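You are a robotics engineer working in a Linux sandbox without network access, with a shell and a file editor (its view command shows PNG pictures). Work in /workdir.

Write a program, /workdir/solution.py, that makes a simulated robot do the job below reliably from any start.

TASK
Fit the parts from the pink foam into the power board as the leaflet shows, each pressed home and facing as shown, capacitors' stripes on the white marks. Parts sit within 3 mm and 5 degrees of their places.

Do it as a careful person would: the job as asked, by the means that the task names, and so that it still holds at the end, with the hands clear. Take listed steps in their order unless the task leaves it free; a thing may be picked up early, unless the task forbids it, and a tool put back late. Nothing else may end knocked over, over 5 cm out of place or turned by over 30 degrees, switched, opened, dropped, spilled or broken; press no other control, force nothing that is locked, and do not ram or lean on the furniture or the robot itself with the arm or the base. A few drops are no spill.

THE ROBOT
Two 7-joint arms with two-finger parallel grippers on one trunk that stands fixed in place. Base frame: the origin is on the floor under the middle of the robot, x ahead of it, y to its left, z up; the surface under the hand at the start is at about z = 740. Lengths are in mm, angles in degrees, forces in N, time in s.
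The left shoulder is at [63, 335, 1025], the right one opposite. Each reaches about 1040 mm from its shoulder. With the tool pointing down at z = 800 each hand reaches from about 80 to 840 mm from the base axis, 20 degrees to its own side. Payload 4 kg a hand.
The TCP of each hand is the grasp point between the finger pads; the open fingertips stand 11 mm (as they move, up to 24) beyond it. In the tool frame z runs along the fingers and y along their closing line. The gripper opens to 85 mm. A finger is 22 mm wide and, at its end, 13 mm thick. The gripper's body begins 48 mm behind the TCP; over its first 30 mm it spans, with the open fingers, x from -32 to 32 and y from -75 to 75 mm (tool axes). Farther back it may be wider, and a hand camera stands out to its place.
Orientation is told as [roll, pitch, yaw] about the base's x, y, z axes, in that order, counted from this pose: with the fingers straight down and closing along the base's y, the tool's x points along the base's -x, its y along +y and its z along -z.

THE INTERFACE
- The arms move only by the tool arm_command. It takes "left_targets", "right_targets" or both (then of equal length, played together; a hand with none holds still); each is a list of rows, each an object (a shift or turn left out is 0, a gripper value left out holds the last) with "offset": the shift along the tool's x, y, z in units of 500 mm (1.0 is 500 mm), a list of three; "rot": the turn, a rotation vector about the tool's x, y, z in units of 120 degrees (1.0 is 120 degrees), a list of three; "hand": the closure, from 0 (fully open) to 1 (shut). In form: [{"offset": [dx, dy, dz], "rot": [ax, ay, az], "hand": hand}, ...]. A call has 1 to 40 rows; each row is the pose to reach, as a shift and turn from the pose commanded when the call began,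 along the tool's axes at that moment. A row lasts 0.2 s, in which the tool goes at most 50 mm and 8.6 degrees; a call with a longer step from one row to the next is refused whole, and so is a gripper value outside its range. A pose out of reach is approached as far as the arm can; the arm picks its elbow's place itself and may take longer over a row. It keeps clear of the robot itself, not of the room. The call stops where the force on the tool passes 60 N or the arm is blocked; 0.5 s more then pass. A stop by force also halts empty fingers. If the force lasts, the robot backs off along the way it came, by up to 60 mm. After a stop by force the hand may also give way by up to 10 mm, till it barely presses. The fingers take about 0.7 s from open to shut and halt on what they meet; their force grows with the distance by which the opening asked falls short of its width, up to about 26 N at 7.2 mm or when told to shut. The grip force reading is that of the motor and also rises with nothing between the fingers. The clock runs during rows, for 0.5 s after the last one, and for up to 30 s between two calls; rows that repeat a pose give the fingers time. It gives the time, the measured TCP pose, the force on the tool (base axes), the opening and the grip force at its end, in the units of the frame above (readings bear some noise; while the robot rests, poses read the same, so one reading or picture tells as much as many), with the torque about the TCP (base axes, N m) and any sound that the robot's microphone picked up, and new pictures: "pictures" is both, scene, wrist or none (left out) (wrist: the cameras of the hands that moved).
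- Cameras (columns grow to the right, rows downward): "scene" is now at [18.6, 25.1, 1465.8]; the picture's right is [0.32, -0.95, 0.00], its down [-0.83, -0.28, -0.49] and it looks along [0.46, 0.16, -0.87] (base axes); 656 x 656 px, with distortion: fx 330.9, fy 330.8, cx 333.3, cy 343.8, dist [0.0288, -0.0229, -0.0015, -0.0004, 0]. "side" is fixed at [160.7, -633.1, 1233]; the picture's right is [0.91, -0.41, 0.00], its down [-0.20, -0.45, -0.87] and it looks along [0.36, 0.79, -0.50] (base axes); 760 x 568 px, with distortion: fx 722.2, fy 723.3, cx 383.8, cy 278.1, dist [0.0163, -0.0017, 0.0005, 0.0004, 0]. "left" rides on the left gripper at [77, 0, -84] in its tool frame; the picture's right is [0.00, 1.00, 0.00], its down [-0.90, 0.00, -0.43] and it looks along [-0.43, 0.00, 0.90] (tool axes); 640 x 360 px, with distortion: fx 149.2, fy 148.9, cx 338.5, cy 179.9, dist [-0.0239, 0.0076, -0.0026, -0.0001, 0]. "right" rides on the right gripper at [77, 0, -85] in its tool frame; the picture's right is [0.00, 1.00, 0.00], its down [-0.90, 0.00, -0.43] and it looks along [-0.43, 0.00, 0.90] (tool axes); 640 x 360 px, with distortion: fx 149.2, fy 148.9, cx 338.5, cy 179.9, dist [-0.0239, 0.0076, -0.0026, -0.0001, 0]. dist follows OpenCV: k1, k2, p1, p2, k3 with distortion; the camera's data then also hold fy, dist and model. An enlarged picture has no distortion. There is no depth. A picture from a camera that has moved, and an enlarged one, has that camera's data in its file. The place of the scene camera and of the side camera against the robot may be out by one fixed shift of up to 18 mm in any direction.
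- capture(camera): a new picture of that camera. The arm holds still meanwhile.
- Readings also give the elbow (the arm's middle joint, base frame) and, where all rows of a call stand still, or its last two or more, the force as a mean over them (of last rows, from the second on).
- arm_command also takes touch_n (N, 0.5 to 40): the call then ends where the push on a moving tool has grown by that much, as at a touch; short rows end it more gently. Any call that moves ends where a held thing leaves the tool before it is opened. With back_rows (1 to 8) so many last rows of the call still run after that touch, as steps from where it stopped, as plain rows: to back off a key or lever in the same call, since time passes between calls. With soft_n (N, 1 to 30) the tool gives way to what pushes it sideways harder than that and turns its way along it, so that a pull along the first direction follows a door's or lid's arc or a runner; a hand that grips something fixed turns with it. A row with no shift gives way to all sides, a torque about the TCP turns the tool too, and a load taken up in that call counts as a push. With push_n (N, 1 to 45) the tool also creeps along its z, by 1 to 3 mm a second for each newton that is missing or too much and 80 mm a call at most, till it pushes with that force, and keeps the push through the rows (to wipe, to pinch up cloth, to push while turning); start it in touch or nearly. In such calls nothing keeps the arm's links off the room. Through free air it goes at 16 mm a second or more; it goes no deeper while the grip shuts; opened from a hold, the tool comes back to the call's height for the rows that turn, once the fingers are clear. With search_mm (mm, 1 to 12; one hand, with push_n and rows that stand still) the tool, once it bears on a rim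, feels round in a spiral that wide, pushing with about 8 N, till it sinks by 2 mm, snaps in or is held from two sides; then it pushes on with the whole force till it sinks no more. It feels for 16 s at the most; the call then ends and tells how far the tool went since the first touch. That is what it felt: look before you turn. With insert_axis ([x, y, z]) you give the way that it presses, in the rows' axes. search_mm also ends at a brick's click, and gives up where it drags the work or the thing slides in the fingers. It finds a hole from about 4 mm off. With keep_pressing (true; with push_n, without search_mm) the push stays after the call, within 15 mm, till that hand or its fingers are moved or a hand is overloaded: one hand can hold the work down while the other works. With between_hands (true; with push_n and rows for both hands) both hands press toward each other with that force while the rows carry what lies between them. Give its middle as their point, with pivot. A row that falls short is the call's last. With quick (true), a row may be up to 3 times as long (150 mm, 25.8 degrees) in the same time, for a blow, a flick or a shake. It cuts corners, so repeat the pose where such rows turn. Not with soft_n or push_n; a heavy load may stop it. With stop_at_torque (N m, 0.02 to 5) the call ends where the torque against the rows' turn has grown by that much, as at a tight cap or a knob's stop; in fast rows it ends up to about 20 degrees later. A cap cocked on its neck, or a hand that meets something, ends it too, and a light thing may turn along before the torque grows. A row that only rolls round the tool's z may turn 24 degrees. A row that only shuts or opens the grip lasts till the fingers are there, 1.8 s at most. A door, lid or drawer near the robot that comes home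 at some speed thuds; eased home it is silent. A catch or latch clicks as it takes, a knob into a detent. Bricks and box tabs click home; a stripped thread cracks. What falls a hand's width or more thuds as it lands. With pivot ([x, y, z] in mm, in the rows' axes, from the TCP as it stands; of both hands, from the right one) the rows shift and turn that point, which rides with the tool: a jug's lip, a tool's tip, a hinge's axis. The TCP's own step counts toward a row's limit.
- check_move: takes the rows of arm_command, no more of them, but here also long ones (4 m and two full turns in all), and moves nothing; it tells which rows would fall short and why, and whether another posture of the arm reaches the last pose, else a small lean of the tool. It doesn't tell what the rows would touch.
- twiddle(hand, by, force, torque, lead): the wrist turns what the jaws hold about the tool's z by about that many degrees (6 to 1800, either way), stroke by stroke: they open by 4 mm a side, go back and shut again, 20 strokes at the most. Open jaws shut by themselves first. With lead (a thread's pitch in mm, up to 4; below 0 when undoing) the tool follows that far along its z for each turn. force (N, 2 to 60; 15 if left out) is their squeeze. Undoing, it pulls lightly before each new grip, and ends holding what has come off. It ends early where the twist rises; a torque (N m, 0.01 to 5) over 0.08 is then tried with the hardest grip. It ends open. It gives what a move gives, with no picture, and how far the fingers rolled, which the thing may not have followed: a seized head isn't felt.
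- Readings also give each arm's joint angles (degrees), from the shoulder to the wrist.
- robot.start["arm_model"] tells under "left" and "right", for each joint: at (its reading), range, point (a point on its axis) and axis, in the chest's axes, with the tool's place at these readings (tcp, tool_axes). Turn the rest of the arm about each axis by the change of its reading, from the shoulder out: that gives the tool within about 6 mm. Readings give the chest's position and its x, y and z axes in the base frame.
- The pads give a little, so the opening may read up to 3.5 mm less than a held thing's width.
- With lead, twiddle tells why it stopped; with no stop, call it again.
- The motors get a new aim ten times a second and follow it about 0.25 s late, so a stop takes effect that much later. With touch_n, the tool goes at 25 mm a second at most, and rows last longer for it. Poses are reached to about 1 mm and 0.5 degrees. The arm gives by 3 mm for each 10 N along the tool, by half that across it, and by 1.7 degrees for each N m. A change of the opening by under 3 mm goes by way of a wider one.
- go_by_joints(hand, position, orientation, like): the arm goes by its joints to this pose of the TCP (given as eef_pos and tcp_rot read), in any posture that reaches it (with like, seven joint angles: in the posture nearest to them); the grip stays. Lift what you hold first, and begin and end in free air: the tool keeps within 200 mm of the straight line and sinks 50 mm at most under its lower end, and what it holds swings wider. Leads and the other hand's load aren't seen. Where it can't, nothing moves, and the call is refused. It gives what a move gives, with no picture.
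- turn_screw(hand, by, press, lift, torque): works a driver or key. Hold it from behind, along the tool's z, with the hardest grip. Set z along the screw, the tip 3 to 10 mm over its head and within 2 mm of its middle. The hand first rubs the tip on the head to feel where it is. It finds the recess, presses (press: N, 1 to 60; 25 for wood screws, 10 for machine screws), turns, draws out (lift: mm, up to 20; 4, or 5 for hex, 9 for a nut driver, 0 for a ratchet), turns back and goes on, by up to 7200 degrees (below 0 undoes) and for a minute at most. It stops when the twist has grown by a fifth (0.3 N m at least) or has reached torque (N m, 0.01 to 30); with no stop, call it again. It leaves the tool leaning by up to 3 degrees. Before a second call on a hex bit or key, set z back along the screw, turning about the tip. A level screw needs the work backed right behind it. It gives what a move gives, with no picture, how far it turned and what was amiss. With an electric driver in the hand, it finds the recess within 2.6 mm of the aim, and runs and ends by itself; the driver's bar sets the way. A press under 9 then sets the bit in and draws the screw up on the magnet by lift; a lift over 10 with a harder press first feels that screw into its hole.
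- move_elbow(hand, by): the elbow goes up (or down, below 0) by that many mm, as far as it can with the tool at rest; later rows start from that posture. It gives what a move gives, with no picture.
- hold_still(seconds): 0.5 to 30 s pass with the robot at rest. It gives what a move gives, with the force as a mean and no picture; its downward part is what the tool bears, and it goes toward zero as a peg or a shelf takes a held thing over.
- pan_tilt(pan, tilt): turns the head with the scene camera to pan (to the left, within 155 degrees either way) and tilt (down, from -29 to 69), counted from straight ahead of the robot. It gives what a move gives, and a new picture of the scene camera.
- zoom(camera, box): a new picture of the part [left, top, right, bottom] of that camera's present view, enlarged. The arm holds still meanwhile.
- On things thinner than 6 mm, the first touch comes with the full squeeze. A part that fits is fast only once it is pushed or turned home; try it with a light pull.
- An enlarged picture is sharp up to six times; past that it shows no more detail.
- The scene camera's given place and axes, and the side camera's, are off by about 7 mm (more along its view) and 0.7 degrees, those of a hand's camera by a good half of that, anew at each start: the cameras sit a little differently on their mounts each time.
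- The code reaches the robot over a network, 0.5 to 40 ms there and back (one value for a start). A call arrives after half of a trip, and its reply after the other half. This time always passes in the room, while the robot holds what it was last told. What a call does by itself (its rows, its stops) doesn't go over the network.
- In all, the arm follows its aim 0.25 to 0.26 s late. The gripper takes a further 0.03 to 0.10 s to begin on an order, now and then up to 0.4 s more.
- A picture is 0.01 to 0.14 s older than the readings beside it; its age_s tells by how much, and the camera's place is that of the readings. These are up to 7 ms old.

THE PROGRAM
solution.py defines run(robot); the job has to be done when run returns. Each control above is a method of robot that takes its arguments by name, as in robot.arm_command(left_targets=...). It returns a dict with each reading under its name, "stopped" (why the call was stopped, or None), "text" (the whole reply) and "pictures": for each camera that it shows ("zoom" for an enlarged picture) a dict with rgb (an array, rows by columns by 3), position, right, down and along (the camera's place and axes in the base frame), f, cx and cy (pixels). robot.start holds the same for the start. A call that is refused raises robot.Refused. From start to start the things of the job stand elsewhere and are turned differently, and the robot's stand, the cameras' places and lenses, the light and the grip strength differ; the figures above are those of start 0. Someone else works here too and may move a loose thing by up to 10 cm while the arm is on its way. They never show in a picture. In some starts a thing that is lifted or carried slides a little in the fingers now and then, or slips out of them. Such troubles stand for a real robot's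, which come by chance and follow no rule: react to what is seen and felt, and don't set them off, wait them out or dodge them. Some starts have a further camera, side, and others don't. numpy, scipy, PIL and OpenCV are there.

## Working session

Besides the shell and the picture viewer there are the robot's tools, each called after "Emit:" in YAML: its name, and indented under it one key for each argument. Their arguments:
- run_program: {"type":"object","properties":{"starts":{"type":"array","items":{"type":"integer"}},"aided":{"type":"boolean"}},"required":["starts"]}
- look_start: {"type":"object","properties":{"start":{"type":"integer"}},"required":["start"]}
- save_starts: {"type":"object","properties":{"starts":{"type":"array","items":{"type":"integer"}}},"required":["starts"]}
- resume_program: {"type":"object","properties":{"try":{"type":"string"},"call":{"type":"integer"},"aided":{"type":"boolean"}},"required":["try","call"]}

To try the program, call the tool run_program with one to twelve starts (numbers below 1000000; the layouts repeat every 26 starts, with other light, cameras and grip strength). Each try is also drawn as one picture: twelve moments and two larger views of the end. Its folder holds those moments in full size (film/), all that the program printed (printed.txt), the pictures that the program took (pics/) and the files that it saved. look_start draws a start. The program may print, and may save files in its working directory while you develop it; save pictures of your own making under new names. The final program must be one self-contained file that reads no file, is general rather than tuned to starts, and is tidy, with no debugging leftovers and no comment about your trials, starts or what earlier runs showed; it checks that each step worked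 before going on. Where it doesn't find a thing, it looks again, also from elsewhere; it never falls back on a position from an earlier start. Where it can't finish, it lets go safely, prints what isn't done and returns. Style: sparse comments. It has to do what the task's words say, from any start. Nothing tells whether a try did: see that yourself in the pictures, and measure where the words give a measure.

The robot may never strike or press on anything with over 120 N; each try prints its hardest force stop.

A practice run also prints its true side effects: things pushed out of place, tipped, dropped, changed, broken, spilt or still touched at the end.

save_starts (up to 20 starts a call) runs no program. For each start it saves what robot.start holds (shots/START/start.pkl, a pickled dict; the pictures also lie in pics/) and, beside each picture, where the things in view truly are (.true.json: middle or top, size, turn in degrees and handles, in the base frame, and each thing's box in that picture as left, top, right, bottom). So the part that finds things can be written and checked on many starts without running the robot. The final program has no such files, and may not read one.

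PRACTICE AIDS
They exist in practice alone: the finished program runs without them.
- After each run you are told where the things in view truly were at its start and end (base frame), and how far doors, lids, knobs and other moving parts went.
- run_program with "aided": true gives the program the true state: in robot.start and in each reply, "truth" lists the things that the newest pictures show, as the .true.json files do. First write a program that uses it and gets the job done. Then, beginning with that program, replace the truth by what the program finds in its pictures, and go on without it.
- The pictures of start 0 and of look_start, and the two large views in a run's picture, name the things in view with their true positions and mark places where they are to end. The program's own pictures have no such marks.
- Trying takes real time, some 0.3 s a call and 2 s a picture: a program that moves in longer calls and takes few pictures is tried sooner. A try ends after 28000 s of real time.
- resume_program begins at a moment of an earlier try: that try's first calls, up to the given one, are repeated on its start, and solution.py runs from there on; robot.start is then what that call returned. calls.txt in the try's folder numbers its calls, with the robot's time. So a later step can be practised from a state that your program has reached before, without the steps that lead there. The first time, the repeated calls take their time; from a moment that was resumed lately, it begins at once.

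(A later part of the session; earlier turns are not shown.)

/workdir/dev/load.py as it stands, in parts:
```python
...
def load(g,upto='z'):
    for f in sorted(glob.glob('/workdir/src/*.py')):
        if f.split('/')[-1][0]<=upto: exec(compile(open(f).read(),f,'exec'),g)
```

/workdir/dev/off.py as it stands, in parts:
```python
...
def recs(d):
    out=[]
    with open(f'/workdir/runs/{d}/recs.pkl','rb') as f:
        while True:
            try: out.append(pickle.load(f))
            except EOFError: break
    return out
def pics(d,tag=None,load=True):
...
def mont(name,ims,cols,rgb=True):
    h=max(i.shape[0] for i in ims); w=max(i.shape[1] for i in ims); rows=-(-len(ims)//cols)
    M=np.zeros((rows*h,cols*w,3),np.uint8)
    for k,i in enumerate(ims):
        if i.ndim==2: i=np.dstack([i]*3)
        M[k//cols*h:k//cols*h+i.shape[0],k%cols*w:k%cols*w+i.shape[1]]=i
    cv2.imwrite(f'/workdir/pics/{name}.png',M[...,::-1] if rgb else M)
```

```bash
cd /workdir; cat src/d_arm.py dev/spy.py dev/load.py dev/data.py dev/off.py dev/exp_survey.py
```

```text
# ---------------------------------------------------------------- arms

class Chain:
    """The kinematics of one arm."""

    def __init__(self, start, side):
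        model = start['arm_model'][side]
        chest = Pose(start['chest position'], np.array(start['chest axes']).T)
        self.at = np.array(model['at'])
        self.points = chest(model['point'])
        self.axes = unit(model['axis']) @ chest.R.T
        self.tool = chest @ Pose(model['tcp'], Rotation.from_matrix(np.array(model['tool_axes']).T).as_matrix())
        self.limits = np.array(model['range'])
        self.shoulder = self.points[1]

    def forward(self, q):
        R, t, points, axes = np.eye(3), np.zeros(3), [], []
        for point, axis, change in zip(self.points, self.axes, q - self.at):
            points.append(R @ point + t)
            axes.append(R @ axis)
            R = R @ turn(axis, change)
            t = points[-1] - R @ point
        return Pose(t, R) @ self.tool, np.array(points), np.array(axes)

    def follow(self, q, goal, rounds, free=np.ones(7)):
        """The joints after the least motion to the goal, or None."""
        for _ in range(rounds):
            pose, points, axes = self.forward(q)
            error = np.r_[(goal.p - pose.p) / 300, np.radians(rotvec(goal.R @ pose.R.T))]
            size = np.linalg.norm(error)
            if size < 2e-3:
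                return q
            J = np.vstack([np.cross(axes, pose.p - points).T / 300, axes.T]) * free
            step = J.T @ np.linalg.solve(J @ J.T + 1e-4 * np.eye(6), error)
            q = q + np.degrees(step) * min(1, 0.5 / np.abs(step).max())
        return None

    def room(self, q):
        """How far the nearest joint is from its end."""
        return min((q - self.limits[:, 0] - [0, 0, 0, 8, 0, 0, 0]).min(), (self.limits[:, 1] - q).min())

    def posture(self, goal, margin=8):
        """Joints that reach the goal with the elbow up and a little outward, or None."""
        wrist = goal.along(-310 * Z).p - self.shoulder
        if np.linalg.norm(wrist) > 735:
            return None
        best = None
        for swivel in (-20, -50, 10):
            q = np.array([-np.sign(self.axes[0][2]) * -heading(wrist), 35, swivel, 85, 0, 65, 0])
            q[6] = self.axes[6] @ self.tool.R[:, 2] * rotvec(self.forward(q)[0].R.T @ goal.R)[2]
            q = self.follow(q, goal, 40, np.array([1, 1, 0, 1, 1, 1, 1]))
            if q is None:
                return best
            q = wrap(q)
            if q[5] < 0:
                q = wrap(q + [0, 0, 0, 0, 180, -2 * q[5], 180]) if abs(q[4]) > 90 else q
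            if self.room(q) > 25:
                return q
            if self.room(q) > (margin if best is None else self.room(best)):
                best = q
        return best


def between(a, b, extra_turn=0):
    """Row poses from a to b: a straight line, a turn about the vertical and the least tilt."""
    x, y, z, w = Rotation.from_matrix(b.R @ a.R.T).as_quat()
    yaw = wrap(2 * np.degrees(np.arctan2(z, w)))
    tilt = rotvec(turn(Z, -yaw) @ b.R @ a.R.T)
    yaw += extra_turn
    n = max(np.linalg.norm(b.p - a.p) / 45, np.linalg.norm([*tilt[:2], abs(yaw) + abs(tilt[2])]) / 8)
    n = max(int(np.ceil(n)), 1)
    return [Pose(a.p + (b.p - a.p) * t, turn(Z, yaw * t) @ from_rotvec(tilt * t) @ a.R)
            for t in np.arange(1, n + 1) / n]


class Arm:
    def __init__(self, robot, side):
        self.robot, self.side = robot, side
        self.chain = Chain(robot.start, side)
        self.read(robot.start)
        self.aim = self.pose
        self.closure = float(np.clip(1 - self.width / 85, 0, 1))

    def read(self, reply):
        R = Rotation.from_euler('xyz', reply[self.side + '_tcp_rot'], degrees=True).as_matrix()
        self.pose = Pose(reply[self.side + '_eef_pos'], R @ TOOL_DOWN)
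        self.q = np.array(reply[self.side + '_joint angles'])
        self.width = reply[self.side + '_width']
        self.force = np.array(reply.get(self.side + '_mean force', reply[self.side + '_ft_force']))

    def route(self, stops, q=None, start=None):
        """Row poses through the stops that keep all joints off their ends, and the last joints."""
        q, start, rows = self.q if q is None else q, start or self.aim, []
        for stop in stops:
            for extra in (0, 360, -360):
                leg, joints = between(start, stop, extra), q
                for pose in leg:
                    before, joints = joints, self.chain.follow(joints, pose, 6)
                    if joints is None or np.abs(joints - before).max() > 30 or \
                            self.chain.room(joints) < min(3, self.chain.room(q) - 0.5):
                        break
                else:
                    break
            else:
                return None, None
            rows, q, start = rows + leg, joints, stop
        return rows, q


class Body:
    """Both arms, and the calls that move them."""

    def __init__(self, robot):
        self.robot = robot
        self.left, self.right = Arm(robot, 'left'), Arm(robot, 'right')
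        self.arms = (self.left, self.right)

    def note(self, reply):
        for arm in self.arms:
            arm.read(reply)
        return reply

    def play(self, paths, openings=None, rest=0, **options):
        """Plays row poses for one or both arms. Gives the reply of the last call."""
        openings = openings or {}
        paths = {arm: list(paths.get(arm) or [arm.aim]) for arm in self.arms if arm in paths or arm in openings}
        count = max(map(len, paths.values())) + rest
        for arm, path in paths.items():
            path += path[-1:] * (count - len(path))
            if arm in openings:
                arm.closure = float(np.clip(1 - openings[arm] / 85, 0, 1))
        done = 0
        while done < count:
            end = done + 1
            while end < min(count, done + 40) and all(a.aim.gap(p[end])[1] < 165 for a, p in paths.items()):
                end += 1
            targets = {}
            for arm, path in paths.items():
                steps = [arm.aim.inv() @ pose for pose in path[done:end]]
                rows = [{'offset': (s.p / 500).tolist(), 'rot': (rotvec(s.R) / 120).tolist()} for s in steps]
                if arm in openings:
                    rows = [dict(row, hand=arm.closure) for row in rows]
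                targets[arm.side + '_targets'] = rows
            reply = self.note(self.robot.arm_command(**targets, **options))
            astray = False
            for arm, path in paths.items():
                distance, twist = arm.pose.gap(path[end - 1])
                lost = bool(reply['stopped']) or distance > 8 or twist > 3
                arm.aim = arm.pose if lost or 'push_n' in options else path[end - 1]
                astray |= lost
            if astray:
                break
            done = end
        return reply

    def line(self, arm, goal, opening=None, step=45, **options):
        """Moves straight to the goal in rows of at most step mm."""
        n = int(np.ceil(max(arm.aim.gap(goal)[0] / step, arm.aim.gap(goal)[1] / 8, 1)))
        w = rotvec(goal.R @ arm.aim.R.T)
        rows = [Pose(arm.aim.p + (goal.p - arm.aim.p) * t, from_rotvec(w * t) @ arm.aim.R)
                for t in np.arange(1, n + 1) / n]
        return self.play({arm: rows}, None if opening is None else {arm: opening}, **options)

    def jump(self, arm, goal, q):
        """Goes by the joints, to change the posture."""
        rot = Rotation.from_matrix(goal.R @ TOOL_DOWN).as_euler('xyz', degrees=True)
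        reply = self.note(self.robot.go_by_joints(hand=arm.side, position=goal.p.tolist(),
                                                  orientation=rot.tolist(), like=q.tolist()))
        distance, twist = arm.pose.gap(goal)
        arm.aim = goal if distance < 5 and twist < 2 and not reply['stopped'] else arm.pose
        return reply
"""Development wrapper: logs every call."""
import pickle, time, numpy as np
class Spy:
    def __init__(s,robot):
        s.r=robot; s.start=robot.start; s.Refused=robot.Refused; s.n=0; s.tag=None; s.f=open('log.txt','a'); s.t0=time.time(); s.truth=robot.start.get('truth')
        with open('start.pkl','wb') as f: pickle.dump(robot.start,f)
    def log(s,*a): print(*a,file=s.f,flush=True)
    def __getattr__(s,name):
        fn=getattr(s.r,name)
        def call(**kw):
            t=time.time()
            try: r=fn(**kw)
            except s.Refused as e:
                s.log('REFUSED',name,e); raise
            s.n+=1; s.truth=r.get('truth',s.truth)
            rec={k:v for k,v in r.items() if k!='pictures'}
            rec['pics']={c:{k:v for k,v in p.items() if k!='rgb'} for c,p in r['pictures'].items()}
            rec.update(n=s.n,name=name,kw={k:v for k,v in kw.items() if not k.endswith('targets')},tag=s.tag)
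            with open('recs.pkl','ab') as f: pickle.dump(rec,f)
            ex=[l[:150] for l in r['text'].split('\n') if not l.startswith(('left_','right_','chest','head','clock','left joints','right joints'))]
            o=''
            for h in('left','right'):
                if h+'_targets' in kw or kw.get('hand')==h:
                    o+=f" {h[0].upper()}{len(kw.get(h+'_targets',[]))} {r[h+'_eef_pos']} {r[h+'_tcp_rot']} F{r.get(h+'_mean force',r[h+'_ft_force'])} w{r[h+'_width']}"
            if name=='zoom': ex=[kw['camera']]
            s.log(f"#{s.n} {name[:4]} t={r.get('clock','')} rt={time.time()-s.t0:.0f}",o,{k:v for k,v in kw.items() if k.endswith(('_n','_mm'))} or '',*ex)
            return r
        return call
import glob
def load(g,upto='z'):
    for f in sorted(glob.glob('/workdir/src/*.py')):
        if f.split('/')[-1][0]<=upto: exec(compile(open(f).read(),f,'exec'),g)
import sys; sys.path.insert(0,'/workdir/dev')
from off import *
import load, time
load.load(globals())
def truth(d):
    T=pickle.load(open(f'/workdir/runs/{d}/start.pkl','rb'))['truth']
    return T['things'] if isinstance(T,dict) else T
def views(d,tag,lenses):
    out=[]
    for p in pics(d,tag):
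        v=View(p,lenses[p['cam']]); v.rec=p['rec']; v.cam=p['cam']; out.append(v)
    return out
S12=[1,2,9,10,13,15,16,19,20,21,22,24]
def setup(s,run='012'):
    d=f'{run}_start{s}'; T=truth(d)
    F=np.array([t for t in T if 'rect' in t['name']][0]['centre'])*[1,1,0]+[-15,-20,753]
    O=np.array([t for t in T if 'board' in t['name']][0]['centre'])*[1,1,0]+[0,0,769]
    L={'left':Lens(),'right':Lens()}
    try: X_=pickle.load(open(f'/tmp/lens{run}_{s}.pkl','rb'))
    except Exception:
        X_={}
        for c,C,g in(('right',F,pinkish),('left',O,printed_board)):
            z=calibrate(views(d,'cal'+c,L)+[v for v in views(d,'survey',L) if v.cam==c],C,g); print(c,z,L[c].report); X_[c]=(L[c].fix.p,L[c].fix.R,L[c].gain,z)
        pickle.dump(X_,open(f'/tmp/lens{run}_{s}.pkl','wb'))
    for c in L: L[c].fix=Pose(*X_[c][:2]); L[c].gain=X_[c][2]
    F[2]=X_['right'][3]; O[2]=X_['left'][3]
    return d,T,L,F,O
NAMES={('mains connector',14):'AC',('output connector',22):'DC',('film capacitor',24):'C4',('mains capacitor',22):'CX',('rectifier',26):'BD',('relay',20):'RY',('electrolytic capacitor',16):'C2',('electrolytic capacitor',13):'C3',('line choke',26):'LF',('standby transformer',23):'T2'}
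def key(t): return NAMES.get((t['name'],int(t['size'][0])))
def overlay(view,kind,pose,reach=None,size=250,extra=(),centre=None):
    reach=reach or kind.radius*1.15
    w=Window(view.pose.p,pose(kind.middle) if centre is None else centre,reach,reach/(size//2)*0.9999); 
    im=cv2.warpPerspective(view.rgb,view.matrix[:,:3]@w.to_ray,(w.size,)*2,flags=cv2.INTER_CUBIC|cv2.WARP_INVERSE_MAP)
    near,owner,normal=w.draw([s.placed(pose) for s in kind.solids]+list(extra))
    e=np.zeros(near.shape,bool)
    for a,b in((np.s_[1:],np.s_[:-1]),(np.s_[:,1:],np.s_[:,:-1])):
        e[a]|=(owner[a]!=owner[b])|((owner[a]>=0)&((normal[a]*normal[b]).sum(-1)<0.8))
    im[e]=(im[e]*0.4+np.array([255,0,255])*0.6).astype(np.uint8)
    return im
def text(im,t,y=12): cv2.putText(im,t,(2,y),0,0.42,(0,0,0),3); cv2.putText(im,t,(2,y),0,0.42,(255,255,255),1); return im
import pickle, glob, cv2, numpy as np, sys
sys.path.insert(0,'/workdir/dev')
np.set_printoptions(precision=2,suppress=True,linewidth=160)
def recs(d):
    out=[]
    with open(f'/workdir/runs/{d}/recs.pkl','rb') as f:
        while True:
            try: out.append(pickle.load(f))
            except EOFError: break
    return out
def pics(d,tag=None,load=True):
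    out=[]; R=recs(d); files={}
    for c in ('zoom','left','right','scene'):
        n=sum(c in r['pics'] for r in R)
        fs=sorted(glob.glob(f'/workdir/runs/{d}/pics/*_{c}.png'),key=lambda f:int(f.split('/')[-1].split('_')[0]))
        files[c]=fs[len(fs)-n:]
    for r in R:
        for c,p in r['pics'].items():
            if c not in files: continue
            f=files[c].pop(0)
            if tag and r['tag']!=tag: continue
            p=dict(p); p['file']=f; p['rec']=r; p['cam']=r['kw'].get('camera',c)
            if load: p['rgb']=cv2.imread(f)[...,::-1].copy()
            out.append(p)
    return out
def mont(name,ims,cols,rgb=True):
    h=max(i.shape[0] for i in ims); w=max(i.shape[1] for i in ims); rows=-(-len(ims)//cols)
    M=np.zeros((rows*h,cols*w,3),np.uint8)
    for k,i in enumerate(ims):
        if i.ndim==2: i=np.dstack([i]*3)
        M[k//cols*h:k//cols*h+i.shape[0],k%cols*w:k%cols*w+i.shape[1]]=i
    cv2.imwrite(f'/workdir/pics/{name}.png',M[...,::-1] if rgb else M)
import sys; sys.path.insert(0,'/workdir/dev')
import load, spy; load.load(globals(),'d')
def told(p): return Pose(p['position'],np.array([p['right'],p['down'],p['along']]).T)
def run(robot):
    robot=spy.Spy(robot); b=Body(robot); A,B=b.right,b.left
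    mount={a:a.pose.inv()@told(robot.start['pictures'][a.side]) for a in b.arms}
    def zoom(arm,P,z,sq=False):
        k=robot.start['pictures'][arm.side]; H,W=k['rgb'].shape[:2]
        q=(arm.pose@mount[arm]).inv()(P); u,v=k['cx']+k['f']*q[0]/q[2],k['cy']+k['f']*q[1]/q[2]; w,h=W/z/2,H/z/2
        if sq: h=w
        u=np.clip(u,w,W-w); v=np.clip(v,h,H-h)
        r=robot.zoom(camera=arm.side,box=[int(u-w),int(v-h),int(u+w),int(v+h)]); robot.log(r['pictures']['zoom']['rgb'].shape,r['pictures']['zoom']['f'])
    def eye(arm,e,yaw,pitch=0):
        to=unit((arm.chain.shoulder-e)*[1,1,0])
        for pull in range(0,300,20):
            t=upright([0,0,0],yaw,pitch); t.p=e+pull*to-t.R@mount[arm].p
            if arm.chain.posture(t) is None: continue
            rows,q=arm.route([t])
            robot.log('pull',pull,rows is None)
            if rows is None: b.jump(arm,t,arm.chain.posture(t))
            else: b.play({arm:rows},rest=1)
            return True
        robot.log('cannot',e,yaw,pitch)
    T=robot.start['truth']
    if isinstance(T,dict): T=T['things']
    F=np.array([t for t in T if 'rect' in t['name']][0]['centre'])*[1,1,0]+[-15,-20,740]
    O=np.array([t for t in T if 'board' in t['name']][0]['centre'])*[1,1,0]+[0,0,769]
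    def survey(arm,dx,dy):
        robot.tag='survey'
        eye(arm,F+[dx,dy,300],0)
        k=robot.start['pictures'][arm.side]
        for v in (-1.12,-0.42):
            for u in (-1.3,-0.04):
                x,y=k['cx']+k['f']*u,max(0,k['cy']+k['f']*v)
                robot.zoom(camera=arm.side,box=[int(x),int(y),int(x)+200,int(y)+112])
    b.line(B,upright([380,400,1000],0))
    for dx,dy in((40,-250),(-140,-250),(-140,-20),(40,-20)): survey(A,dx,dy)
    def calib(arm,C,views):
        robot.tag='cal'+arm.side
        for yaw,pitch,h,back in views:
            if eye(arm,C+h*Z-back*(turn(Z,yaw)@X),yaw,pitch): zoom(arm,C,2.6)
    calib(A,F+13*Z,[(0,0,230,0),(0,-25,190,90),(-60,22,220,-50),(-120,0,230,0),(-180,20,220,-50),(-90,-25,190,90)])
    b.play({A:A.route([upright([380,-400,1000],0)])[0]})
    for dx,dy in((-140,200),(40,200)): survey(B,dx,dy)
    calib(B,O,[(0,0,230,0),(0,-25,200,90),(60,25,230,-70),(120,0,230,0),(180,20,230,-60),(90,-25,200,90)])
```

View /workdir/pics/mT1.png

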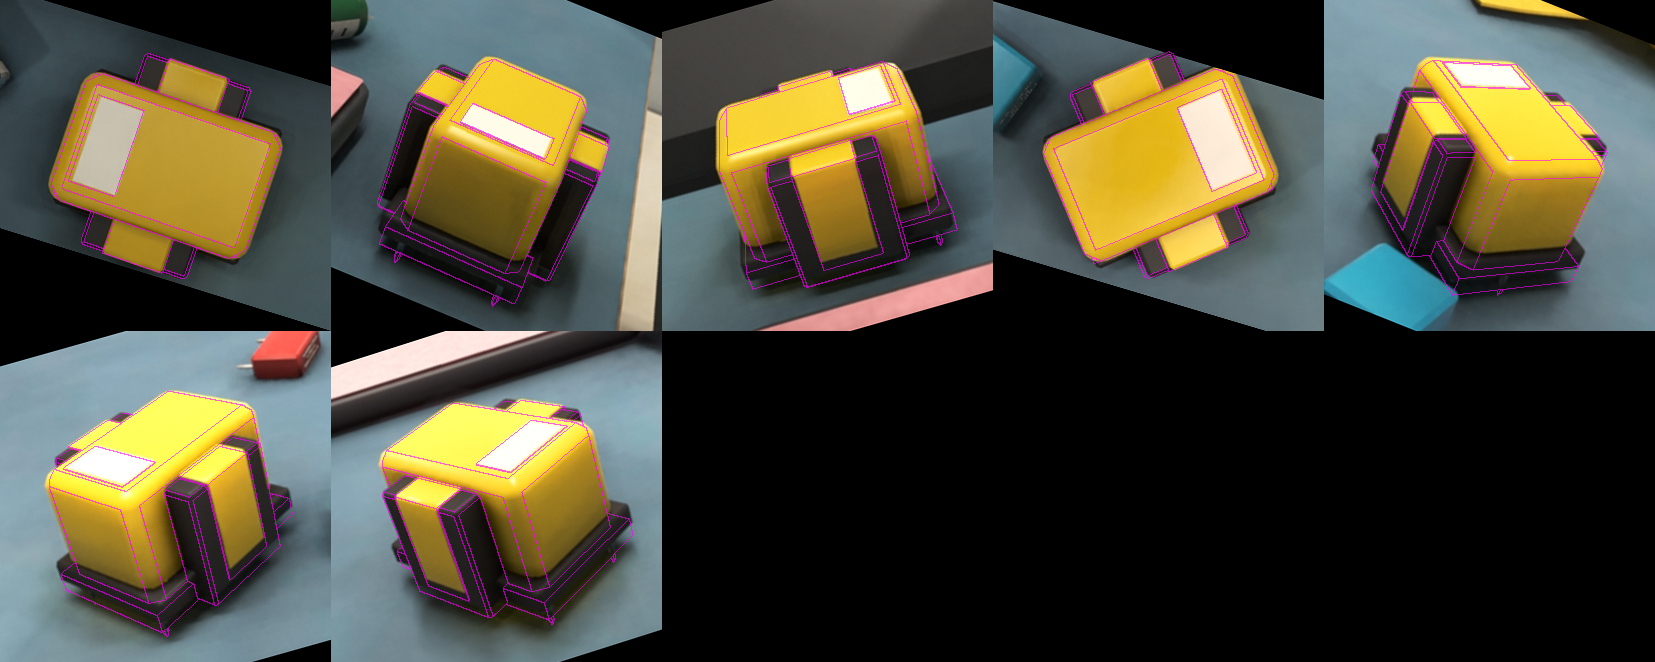

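```bash
cd /workdir; cat dev/t6.py; cat dev/t5.py; ls pics | head -100
```

```text
from data import *
P=pickle.load(open('/tmp/closeposes.pkl','rb'))
def tr(p,paint):
    W,D,H,bw,bh,cw,cd,bev,kd,kh,td,t0,lw,l0,l1=p
    return [block(bw,D,(0,bh),'black'),block(cw,cd,(2,H),paint,bev),block(W-.4,kd,(0,kh),'black',.7),block(W,td,(t0,kh+.3),paint),block(lw,(-l0,-l1),(H-1,H+.15),'white')]
def hs(p):
    W,H,t,fl,ft,tw,td,t0,t1,sz,y0=p
    fins=[block((x-ft/2,x+ft/2),(y0,fl),(0,H),'metal') for x in np.linspace(-W/2+ft/2,W/2-ft/2,7)]
    screw=lathe([(2.3,td-.5),(2.3,td+1.5)],'metal',Pose((0,0,sz),turn(X,90)),np.arange(0,360,45))
    return [block(W,(y0-t/2,y0+t/2),(0,H),'metal'),block(tw,(-td,y0),(t0,t1),'black'),screw]+fins
def lf(p):
    r,cz,e,eh,bh,tb,t0,dv,dh=p
    coil=lathe([(r,-10),(r,10)],'copper',Pose((0,0,cz),turn(Y,90)),np.arange(0,360,20))
    return [block(26,18,(0,bh),'black'),block(26,tb,(t0,25),'black'),block(1.4,dv,(3,dh),'black'),coil]+[block((s*e,s*13),18,(3,eh),'black') for s in(-1,1)]
M={'T1':(lambda p:tr(p,'yellow'),[44,48,32,34,3.6,30,46,2,24,29,12.5,3,20,19,9.5]),'T2':(lambda p:tr(p,'green'),[23,22,20,17.5,3.6,15.6,21,2,11,18,5.7,2,10.6,8.8,4.4]),
 'HS':(hs,[40,33,3,10,1.2,15,6,1,21,16,0]),'LF':(lf,[7.5,13,10,24,3.5,9,22,17,22]),'C1':(lambda p:can(p[0],p[1],'brown'),[30,40])}
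for name in sys.argv[1:]:
    f,p=M[name]; p=np.array(p,float); k0=KINDS[name]; D=[]
    for (s,n),q in P.items():
        if n[:2]!=name: continue
        d,T,L,F,O=setup(s); q=Pose(*q)
        D.append([[Sight(v,k0,q(k0.middle),others=[block((F[0]-98,F[0]+98),(F[1]-133,F[1]+133),(740,753))]) for v in views(f'013_start{s}',n,L)],q])
    def mk(p):
        k=Kind('x',f(p),k0.pins); k.middle,k.radius=k0.middle,k0.radius; return k
    def obj(p):
        k=mk(p); t=0
        for S,q in D:
            fr=np.eye(4); fr[:3,:3],fr[:3,3]=q.R,q.p; b=q.inv()
            for s in S: t+=s.score(fr[None],*stencil(k,b(s.window.eye),1.0,5000,[c.placed(b) for c in s.covers],step=0.3 if k.radius<25 else .45))[0]
        return t
    for it in range(3):
        for e in D: e[1]=refine(mk(p),e[0],e[1],spread=(1,1,1,2,2,2),bands=(1.2,1.))[0]
        for i in range(len(p)):
            st=np.array([-2,-1,0,1,2])*(0.7,0.4,0.3)[it]; v=[]
            for x in st:
                q=p.copy(); q[i]+=x; v.append(obj(q) if (q[i]>0 or name=='HS') else -9)
            v=np.array(v); w=np.exp((v-v.max())/0.01); p[i]+=w@st/w.sum()
        print(name,np.round(p,1).tolist(),round(obj(p),2))
    k=mk(p); print([round(q(k.hull.corners)[:,2].min(),1) for S,q in D])
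    mont('m'+name,[overlay(s.view,k,q,size=330) for S,q in D for s in S][:10],5)
from data import *
P={10:dict(T1=(234,-228,762),HSs=(469,4,765),HS=(303,73,748),C1=(513,-272,755),LF=(501,-151,749),T2=(226,87,751),DC=(512,-344,745),AC=(361,-285,745),C2=(353,-129,765)),
   20:dict(T2=(526,-73,762)),1:dict(T1=(455,-407,762),AC=(531,-140,747),LF=(272,-174,749),T2=(487,23,751))}
ims=[]; out={}
for s in P:
    d,T,L,F,O=setup(s)
    for n,p in P[s].items():
        k=KINDS[n[:2]]; V=views(f'013_start{s}',n,L); p=np.array(p,float); t=time.time()
        S=[Sight(v,k,p,others=[block((F[0]-98,F[0]+98),(F[1]-133,F[1]+133),(740,753))]) for v in V]; t1=time.time()
        pose,sc=search(k,S,p,lambda m:np.full(len(m),747. if n in('HSs','C2') else 740.)); t2=time.time()
        pose,sc2,mg=settle(k,S,pose); t3=time.time()
        out[s,n]=(pose.p,pose.R)
        print(s,n,'%.2f %.2f %.2f'%(sc,sc2,mg),pose(k.middle),pose.R[2],'%.2f %.2f %.2f'%(t1-t,t2-t1,t3-t2))
        ims+=[overlay(v,k,pose) for v in V[:3]]
pickle.dump(out,open('/tmp/closeposes.pkl','wb'))
mont('a',ims,9)
a.png
b.png
c.png
mC1.png
mHS.png
mLF.png
mT1.png
mT2.png
side0.png
side1.png
```

View /workdir/start0/pics/000_scene.png

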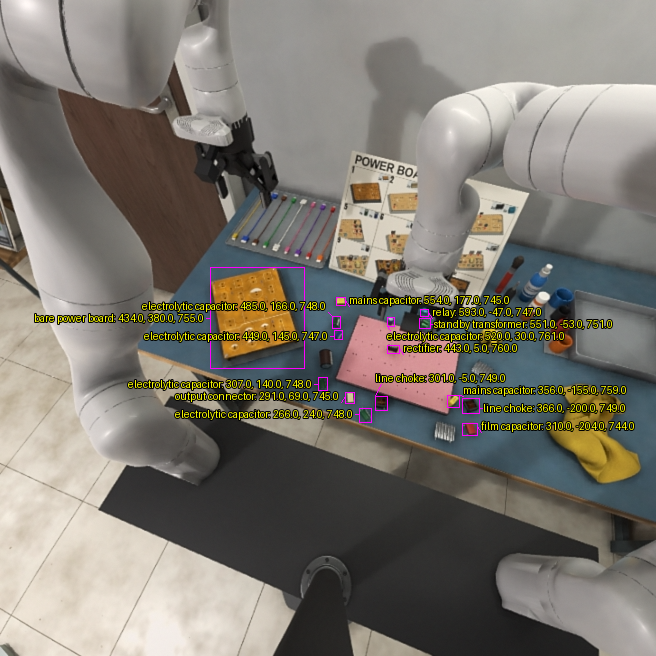

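```bash
cd /workdir; python3 -c "
import cv2,numpy as np
ims=[cv2.imread(f'pics/{n}.png')[:331] for n in ('mHS','mLF','mC1','mT2')]
w=max(i.shape[1] for i in ims)
cv2.imwrite('pics/a.png',np.vstack([np.pad(i,((0,0),(0,w-i.shape[1]),(0,0))) for i in ims]))
import pickle
P=pickle.load(open('/tmp/closeposes.pkl','rb'))
np.set_printoptions(precision=3,suppress=True)
for k in P:
  if k[1]=='T1': print(k,P[k])
"
```

```text
(10, 'T1') (array([ 234.674, -225.16 ,  743.919]), array([[-0.999, -0.033, -0.021],
       [ 0.034, -0.998, -0.056],
       [-0.019, -0.057,  0.998]]))
(1, 'T1') (array([ 456.611, -409.261,  743.768]), array([[ 0.769, -0.637, -0.045],
       [ 0.639,  0.768,  0.042],
       [ 0.008, -0.06 ,  0.998]]))
```

View /workdir/pics/a.png

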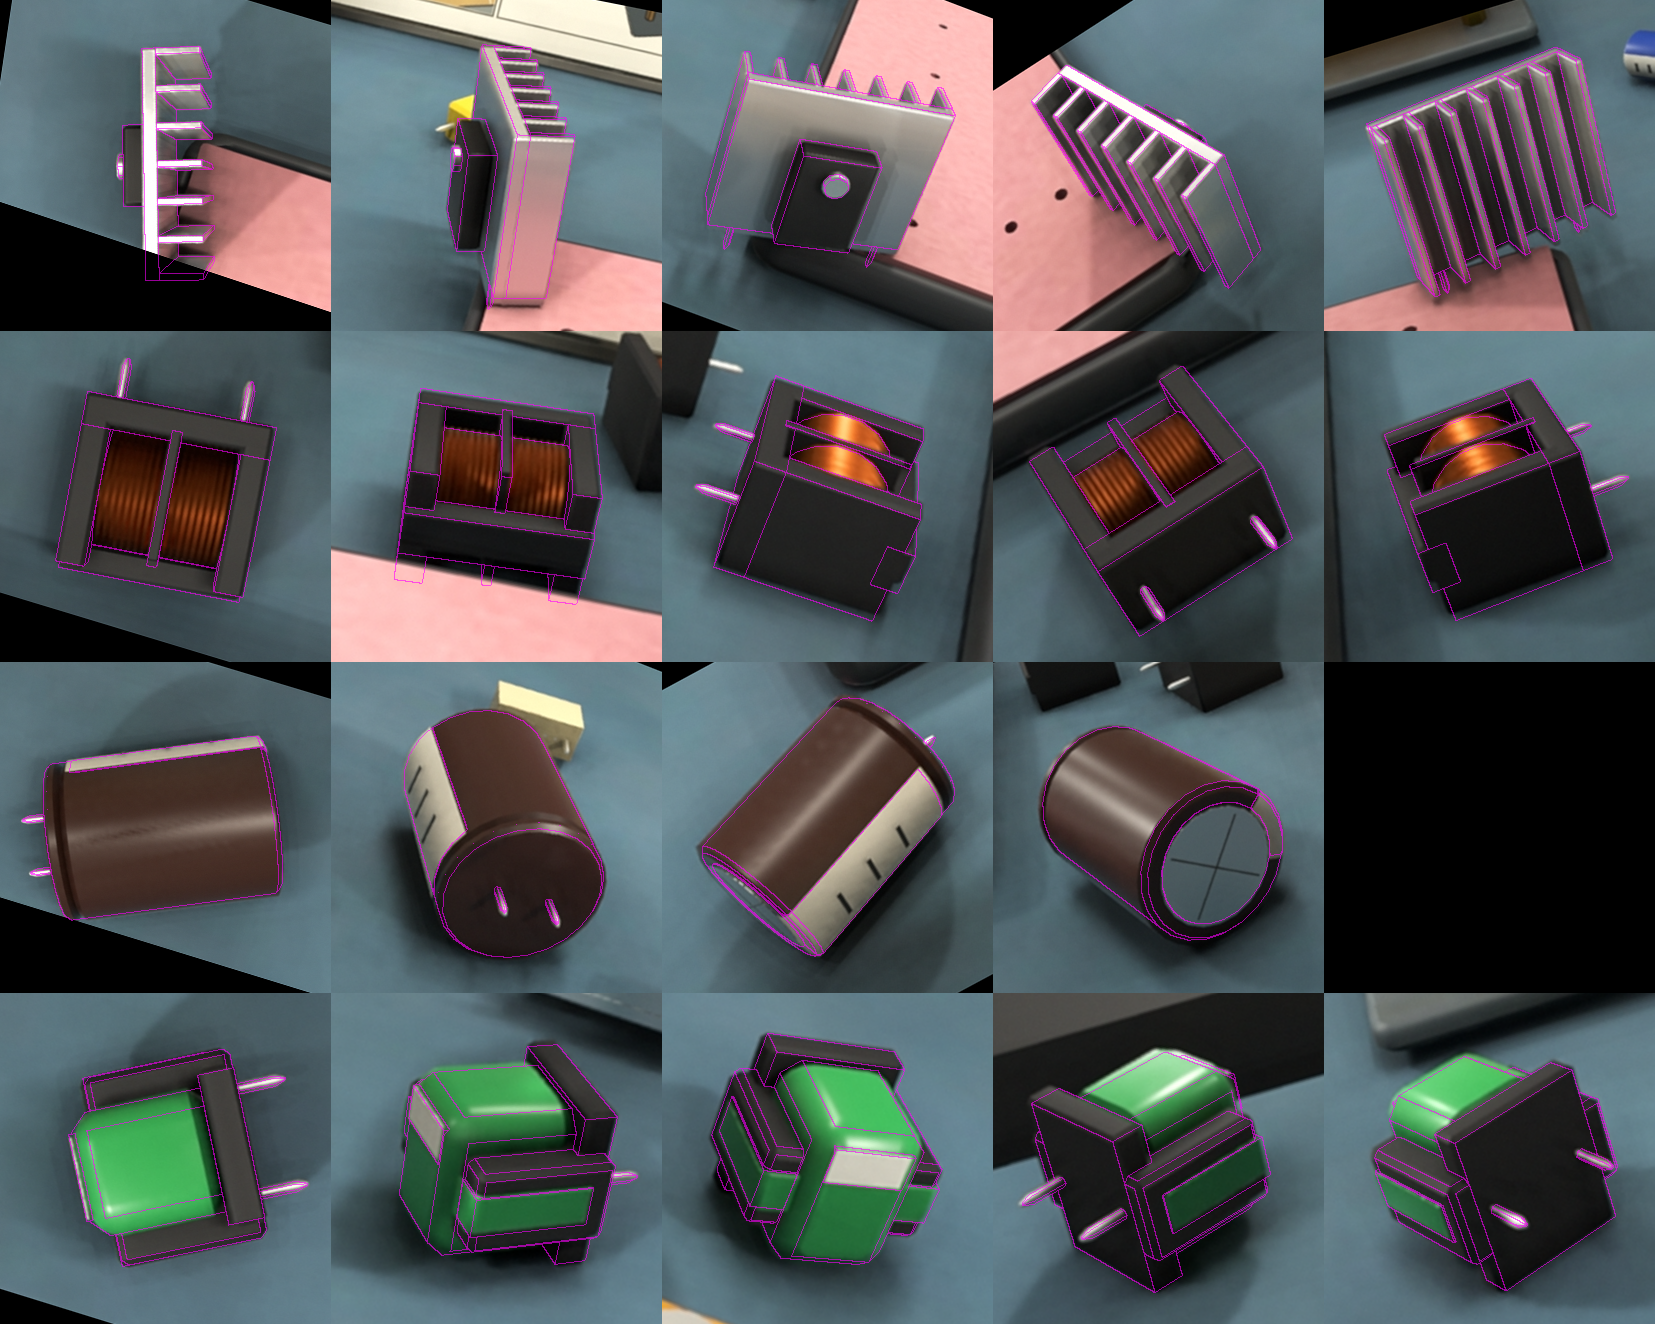

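```bash
cd /workdir
python3 -c "
import pickle,numpy as np
np.set_printoptions(precision=3,suppress=True)
P=pickle.load(open('/tmp/closeposes.pkl','rb'))
for k in P: print(k,P[k][0],P[k][1][2])
"
ls runs/010_start27/pics runs/010_start27 runs/008_start27/pics; python3 - <<'E'
import sys; sys.path.insert(0,'/workdir/dev')
from off import *
for r in recs('010_start27'):
    print(r['n'],r['name'],r['kw'],r['tag'],r.get('left_eef_pos'),r.get('right_eef_pos'),r.get('left_width'),r.get('right_width'))
E
```

```text
(10, 'T1') [ 234.674 -225.16   743.919] [-0.019 -0.057  0.998]
(10, 'HSs') [462.076  16.998 754.775] [0.029 0.008 1.   ]
(10, 'HS') [306.12   87.655 746.852] [-0.004  1.    -0.014]
(10, 'C1') [ 502.042 -253.634  755.371] [-0.12  -0.993  0.006]
(10, 'LF') [ 509.44  -149.608  749.677] [-0.006 -1.    -0.027]
(10, 'T2') [228.266  80.419 751.453] [-0.002 -1.    -0.018]
(10, 'DC') [ 510.074 -340.401  745.693] [0.    1.    0.026]
(10, 'AC') [ 361.621 -281.16   745.824] [ 0.     1.    -0.004]
(10, 'C2') [ 352.436 -129.093  754.914] [-0.012 -0.005  1.   ]
(20, 'T2') [526.149 -71.103 754.138] [ 0.044 -0.091  0.995]
(1, 'T1') [ 456.611 -409.261  743.768] [ 0.008 -0.06   0.998]
(1, 'AC') [ 529.22  -142.088  747.516] [ 1.    -0.015  0.003]
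(1, 'LF') [ 277.245 -165.084  749.373] [-0.003  1.     0.004]
(1, 'T2') [493.211  18.852 751.204] [-0.003 -1.    -0.017]
runs/008_start27/pics:
000_left.json
000_left.png
000_right.json
000_right.png
000_scene.json
000_scene.png
000_side.json
000_side.png
015_zoom.json
015_zoom.png
141_zoom.json
141_zoom.png
142_zoom.json
142_zoom.png
156_zoom.json
156_zoom.png
157_zoom.json
157_zoom.png
179_zoom.json
179_zoom.png
180_zoom.json
180_zoom.png

runs/010_start27:
calls.txt
film
film.png
log.txt
pics
printed.txt
recs.pkl
solution.py
start.pkl

runs/010_start27/pics:
000_left.json
000_left.png
000_right.json
000_right.png
000_scene.json
000_scene.png
000_side.json
000_side.png
005_zoom.json
005_zoom.png
007_zoom.json
007_zoom.png
012_zoom.json
012_zoom.png
013_zoom.json
013_zoom.png
014_zoom.json
014_zoom.png
018_zoom.json
018_zoom.png
019_zoom.json
019_zoom.png
020_zoom.json
020_zoom.png
022_zoom.json
022_zoom.png
025_zoom.json
025_zoom.png
026_zoom.json
026_zoom.png
027_zoom.json
027_zoom.png
032_zoom.json
032_zoom.png
036_zoom.json
036_zoom.png
039_zoom.json
039_zoom.png
048_zoom.json
048_zoom.png
050_zoom.json
050_zoom.png
055_zoom.json
055_zoom.png
056_zoom.json
056_zoom.png
057_zoom.json
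057_zoom.png
061_zoom.json
061_zoom.png
062_zoom.json
062_zoom.png
063_zoom.json
063_zoom.png
065_zoom.json
065_zoom.png
068_zoom.json
068_zoom.png
069_zoom.json
069_zoom.png
070_zoom.json
070_zoom.png
075_zoom.json
075_zoom.png
077_zoom.json
077_zoom.png
081_zoom.json
081_zoom.png
1 go_by_joints {'hand': 'right', 'position': [353.7606458861344, -365.7843847692514, 865.6314274283428], 'orientation': [0.0, 0.0, 58.00000000000001], 'like': [-46.27975984338485, 23.46051729279236, -50.0, 127.57741241396445, 28.11722436167588, 40.33603393162534, -145.46301038865732]} None [451.7, 86.3, 1033.9] [354.0, -366.0, 865.9] 85.2 85.3
2 arm_command {} None [451.7, 86.4, 1034.0] [353.3, -365.3, 790.6] 85.2 36.3
3 arm_command {} None [451.7, 86.4, 1033.9] [352.9, -365.4, 765.6] 85.2 36.3
4 zoom {'camera': 'right', 'box': [283, 179, 391, 240]} None None None None None
5 arm_command {} None [451.7, 86.4, 1033.9] [353.5, -365.4, 766.0] 85.2 24.0
6 zoom {'camera': 'right', 'box': [283, 179, 392, 240]} None None None None None
7 arm_command {} None [451.6, 86.4, 1033.9] [353.3, -364.1, 824.8] 85.2 24.0
8 arm_command {} None [451.7, 86.5, 1034.0] [433.9, -162.2, 822.5] 85.2 24.0
9 arm_command {} None [451.1, -78.8, 874.7] [433.7, -162.4, 822.5] 19.2 24.0
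10 zoom {'camera': 'right', 'box': [283, 179, 392, 240]} None None None None None
11 zoom {'camera': 'left', 'box': [285, 141, 393, 202]} None None None None None
12 zoom {'camera': 'side', 'box': [228, 211, 482, 400]} None None None None None
13 arm_command {} None [443.1, -110.0, 842.3] [433.8, -162.2, 822.4] 19.2 24.0
14 arm_command {} None [437.5, -121.3, 832.5] [433.7, -162.5, 822.5] 19.2 24.0
15 zoom {'camera': 'right', 'box': [283, 179, 392, 240]} None None None None None
16 zoom {'camera': 'left', 'box': [284, 168, 392, 229]} None None None None None
17 zoom {'camera': 'side', 'box': [228, 211, 482, 400]} None None None None None
18 arm_command {} None [437.5, -121.4, 832.7] [433.6, -162.3, 822.3] 9.4 24.0
19 zoom {'camera': 'left', 'box': [284, 168, 392, 229]} None None None None None
20 arm_command {} None [437.5, -121.3, 832.6] [433.7, -162.3, 822.3] 8.9 38.4
21 arm_command {} None [437.5, -121.2, 832.5] [439.4, -184.0, 842.4] 8.9 38.4
22 zoom {'camera': 'right', 'box': [284, 162, 392, 223]} None None None None None
23 zoom {'camera': 'left', 'box': [284, 168, 392, 229]} None None None None None
24 zoom {'camera': 'side', 'box': [228, 211, 482, 400]} None None None None None
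25 arm_command {} None [437.4, -121.3, 832.5] [448.6, -226.3, 885.1] 8.9 38.4
26 arm_command {} None [524.9, 158.2, 849.2] [448.3, -225.9, 884.7] 8.9 38.4
27 arm_command {} None [525.4, 158.2, 813.0] [448.3, -225.9, 884.6] 8.9 38.4
28 zoom {'camera': 'left', 'box': [258, 148, 418, 238]} None None None None None
29 arm_command {} None [524.7, 159.1, 811.6] [448.3, -225.9, 884.6] 8.9 38.4
30 arm_command {'push_n': 15, 'search_mm': 3} None [524.6, 159.3, 804.4] [448.4, -225.9, 884.6] 8.9 38.4
31 zoom {'camera': 'left', 'box': [257, 152, 417, 242]} None None None None None
32 arm_command {} None [524.6, 159.3, 804.3] [448.3, -225.9, 884.6] 16.9 38.4
33 arm_command {} None [524.8, 158.7, 824.6] [448.3, -225.9, 884.6] 16.9 38.4
34 zoom {'camera': 'left', 'box': [258, 142, 418, 232]} None None None None None
35 arm_command {} None [524.8, 158.7, 824.5] [448.3, -225.9, 884.6] 0.0 38.4
36 arm_command {'touch_n': 10} None [526.3, 157.9, 810.7] [448.2, -225.9, 884.7] 0.0 38.4
37 arm_command {} None [526.6, 157.2, 882.2] [448.4, -225.9, 884.6] 0.0 38.4
38 go_by_joints {'hand': 'right', 'position': [294.6057406723843, 88.34922332392361, 865.7363520850167], 'orientation': [0.0, 0.0, -140.99999999999997], 'like': [47.68420602676778, 35.94128716771718, -20.0, 94.5504627060862, 14.701492726944053, 52.0999357576284, -34.29134738961105]} None [526.7, 157.3, 882.0] [294.7, 88.6, 866.2] 0.0 38.4
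39 arm_command {} None [526.7, 157.2, 882.1] [292.8, 88.6, 790.9] 0.0 33.9
40 arm_command {} None [526.7, 157.3, 882.1] [293.2, 88.5, 765.0] 0.0 33.9
41 zoom {'camera': 'right', 'box': [285, 181, 393, 242]} None None None None None
42 arm_command {} None [526.7, 157.3, 882.0] [293.2, 88.5, 765.1] 0.0 21.9
43 zoom {'camera': 'right', 'box': [285, 181, 393, 242]} None None None None None
44 arm_command {} None [526.7, 157.3, 882.1] [293.4, 88.9, 825.9] 0.0 21.9
45 arm_command {} None [526.7, 157.3, 882.0] [434.1, -162.3, 820.8] 0.0 21.9
46 arm_command {} None [446.7, -79.9, 872.1] [434.1, -162.2, 820.9] 20.3 21.9
47 zoom {'camera': 'right', 'box': [285, 181, 393, 242]} None None None None None
48 zoom {'camera': 'left', 'box': [283, 144, 391, 205]} None None None None None
49 zoom {'camera': 'side', 'box': [228, 210, 481, 400]} None None None None None
50 arm_command {} None [438.3, -113.0, 841.1] [434.1, -162.2, 820.9] 20.3 21.9
51 arm_command {} None [436.4, -122.9, 830.9] [433.9, -162.2, 820.8] 20.3 21.9
52 zoom {'camera': 'right', 'box': [285, 181, 393, 242]} None None None None None
53 zoom {'camera': 'left', 'box': [283, 169, 392, 230]} None None None None None
54 zoom {'camera': 'side', 'box': [228, 210, 481, 400]} None None None None None
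55 arm_command {} None [436.4, -122.8, 831.1] [434.1, -162.2, 820.7] 9.8 21.9
56 zoom {'camera': 'left', 'box': [283, 169, 392, 230]} None None None None None
57 arm_command {} None [436.4, -122.8, 830.9] [434.1, -162.3, 820.7] 9.8 36.0
58 arm_command {} None [436.3, -122.9, 830.9] [438.7, -183.1, 842.1] 9.8 36.0
59 zoom {'camera': 'right', 'box': [284, 162, 392, 224]} None None None None None
60 zoom {'camera': 'left', 'box': [283, 170, 392, 231]} None None None None None
61 zoom {'camera': 'side', 'box': [228, 210, 481, 400]} None None None None None
62 arm_command {} None [436.3, -122.8, 830.9] [449.6, -227.3, 881.8] 9.8 36.0
63 arm_command {} None [492.0, 314.1, 844.3] [449.6, -226.4, 881.5] 9.8 36.0
64 arm_command {} None [492.5, 313.8, 809.8] [449.6, -226.5, 881.4] 9.8 36.0
65 zoom {'camera': 'left', 'box': [258, 149, 418, 239]} None None None None None
66 arm_command {'push_n': 15, 'search_mm': 3} None [492.3, 313.4, 801.5] [449.6, -226.5, 881.4] 9.8 36.0
67 zoom {'camera': 'left', 'box': [258, 155, 418, 245]} None None None None None
68 arm_command {} None [492.2, 313.4, 801.4] [449.6, -226.5, 881.4] 17.8 36.0
69 arm_command {} None [493.2, 313.7, 819.8] [449.6, -226.4, 881.4] 17.8 36.0
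70 zoom {'camera': 'left', 'box': [259, 145, 419, 235]} None None None None None
71 arm_command {} None [493.1, 313.7, 819.7] [449.6, -226.5, 881.4] 0.0 36.0
72 arm_command {'touch_n': 10} None [493.4, 313.1, 806.6] [449.4, -226.5, 881.5] 0.0 36.0
73 arm_command {} None [491.5, 313.5, 877.3] [449.6, -226.4, 881.4] 0.0 36.0
```

```bash
cd /workdir; python3 - <<'E'
import sys; sys.path.insert(0,'/workdir/dev')
from off import *
P=pics('010_start27')
ims=[cv2.resize(p['rgb'],(760,568)) for p in P if p['cam']=='side'][:4]
mont('a',ims,2)
ims=[p['rgb'] for p in P if p['cam']!='side' and p['rec']['n'] in (6,10,11,15,16,22,23,28,34)]
mont('b',ims,3)
E
```

```text
(no output)
```

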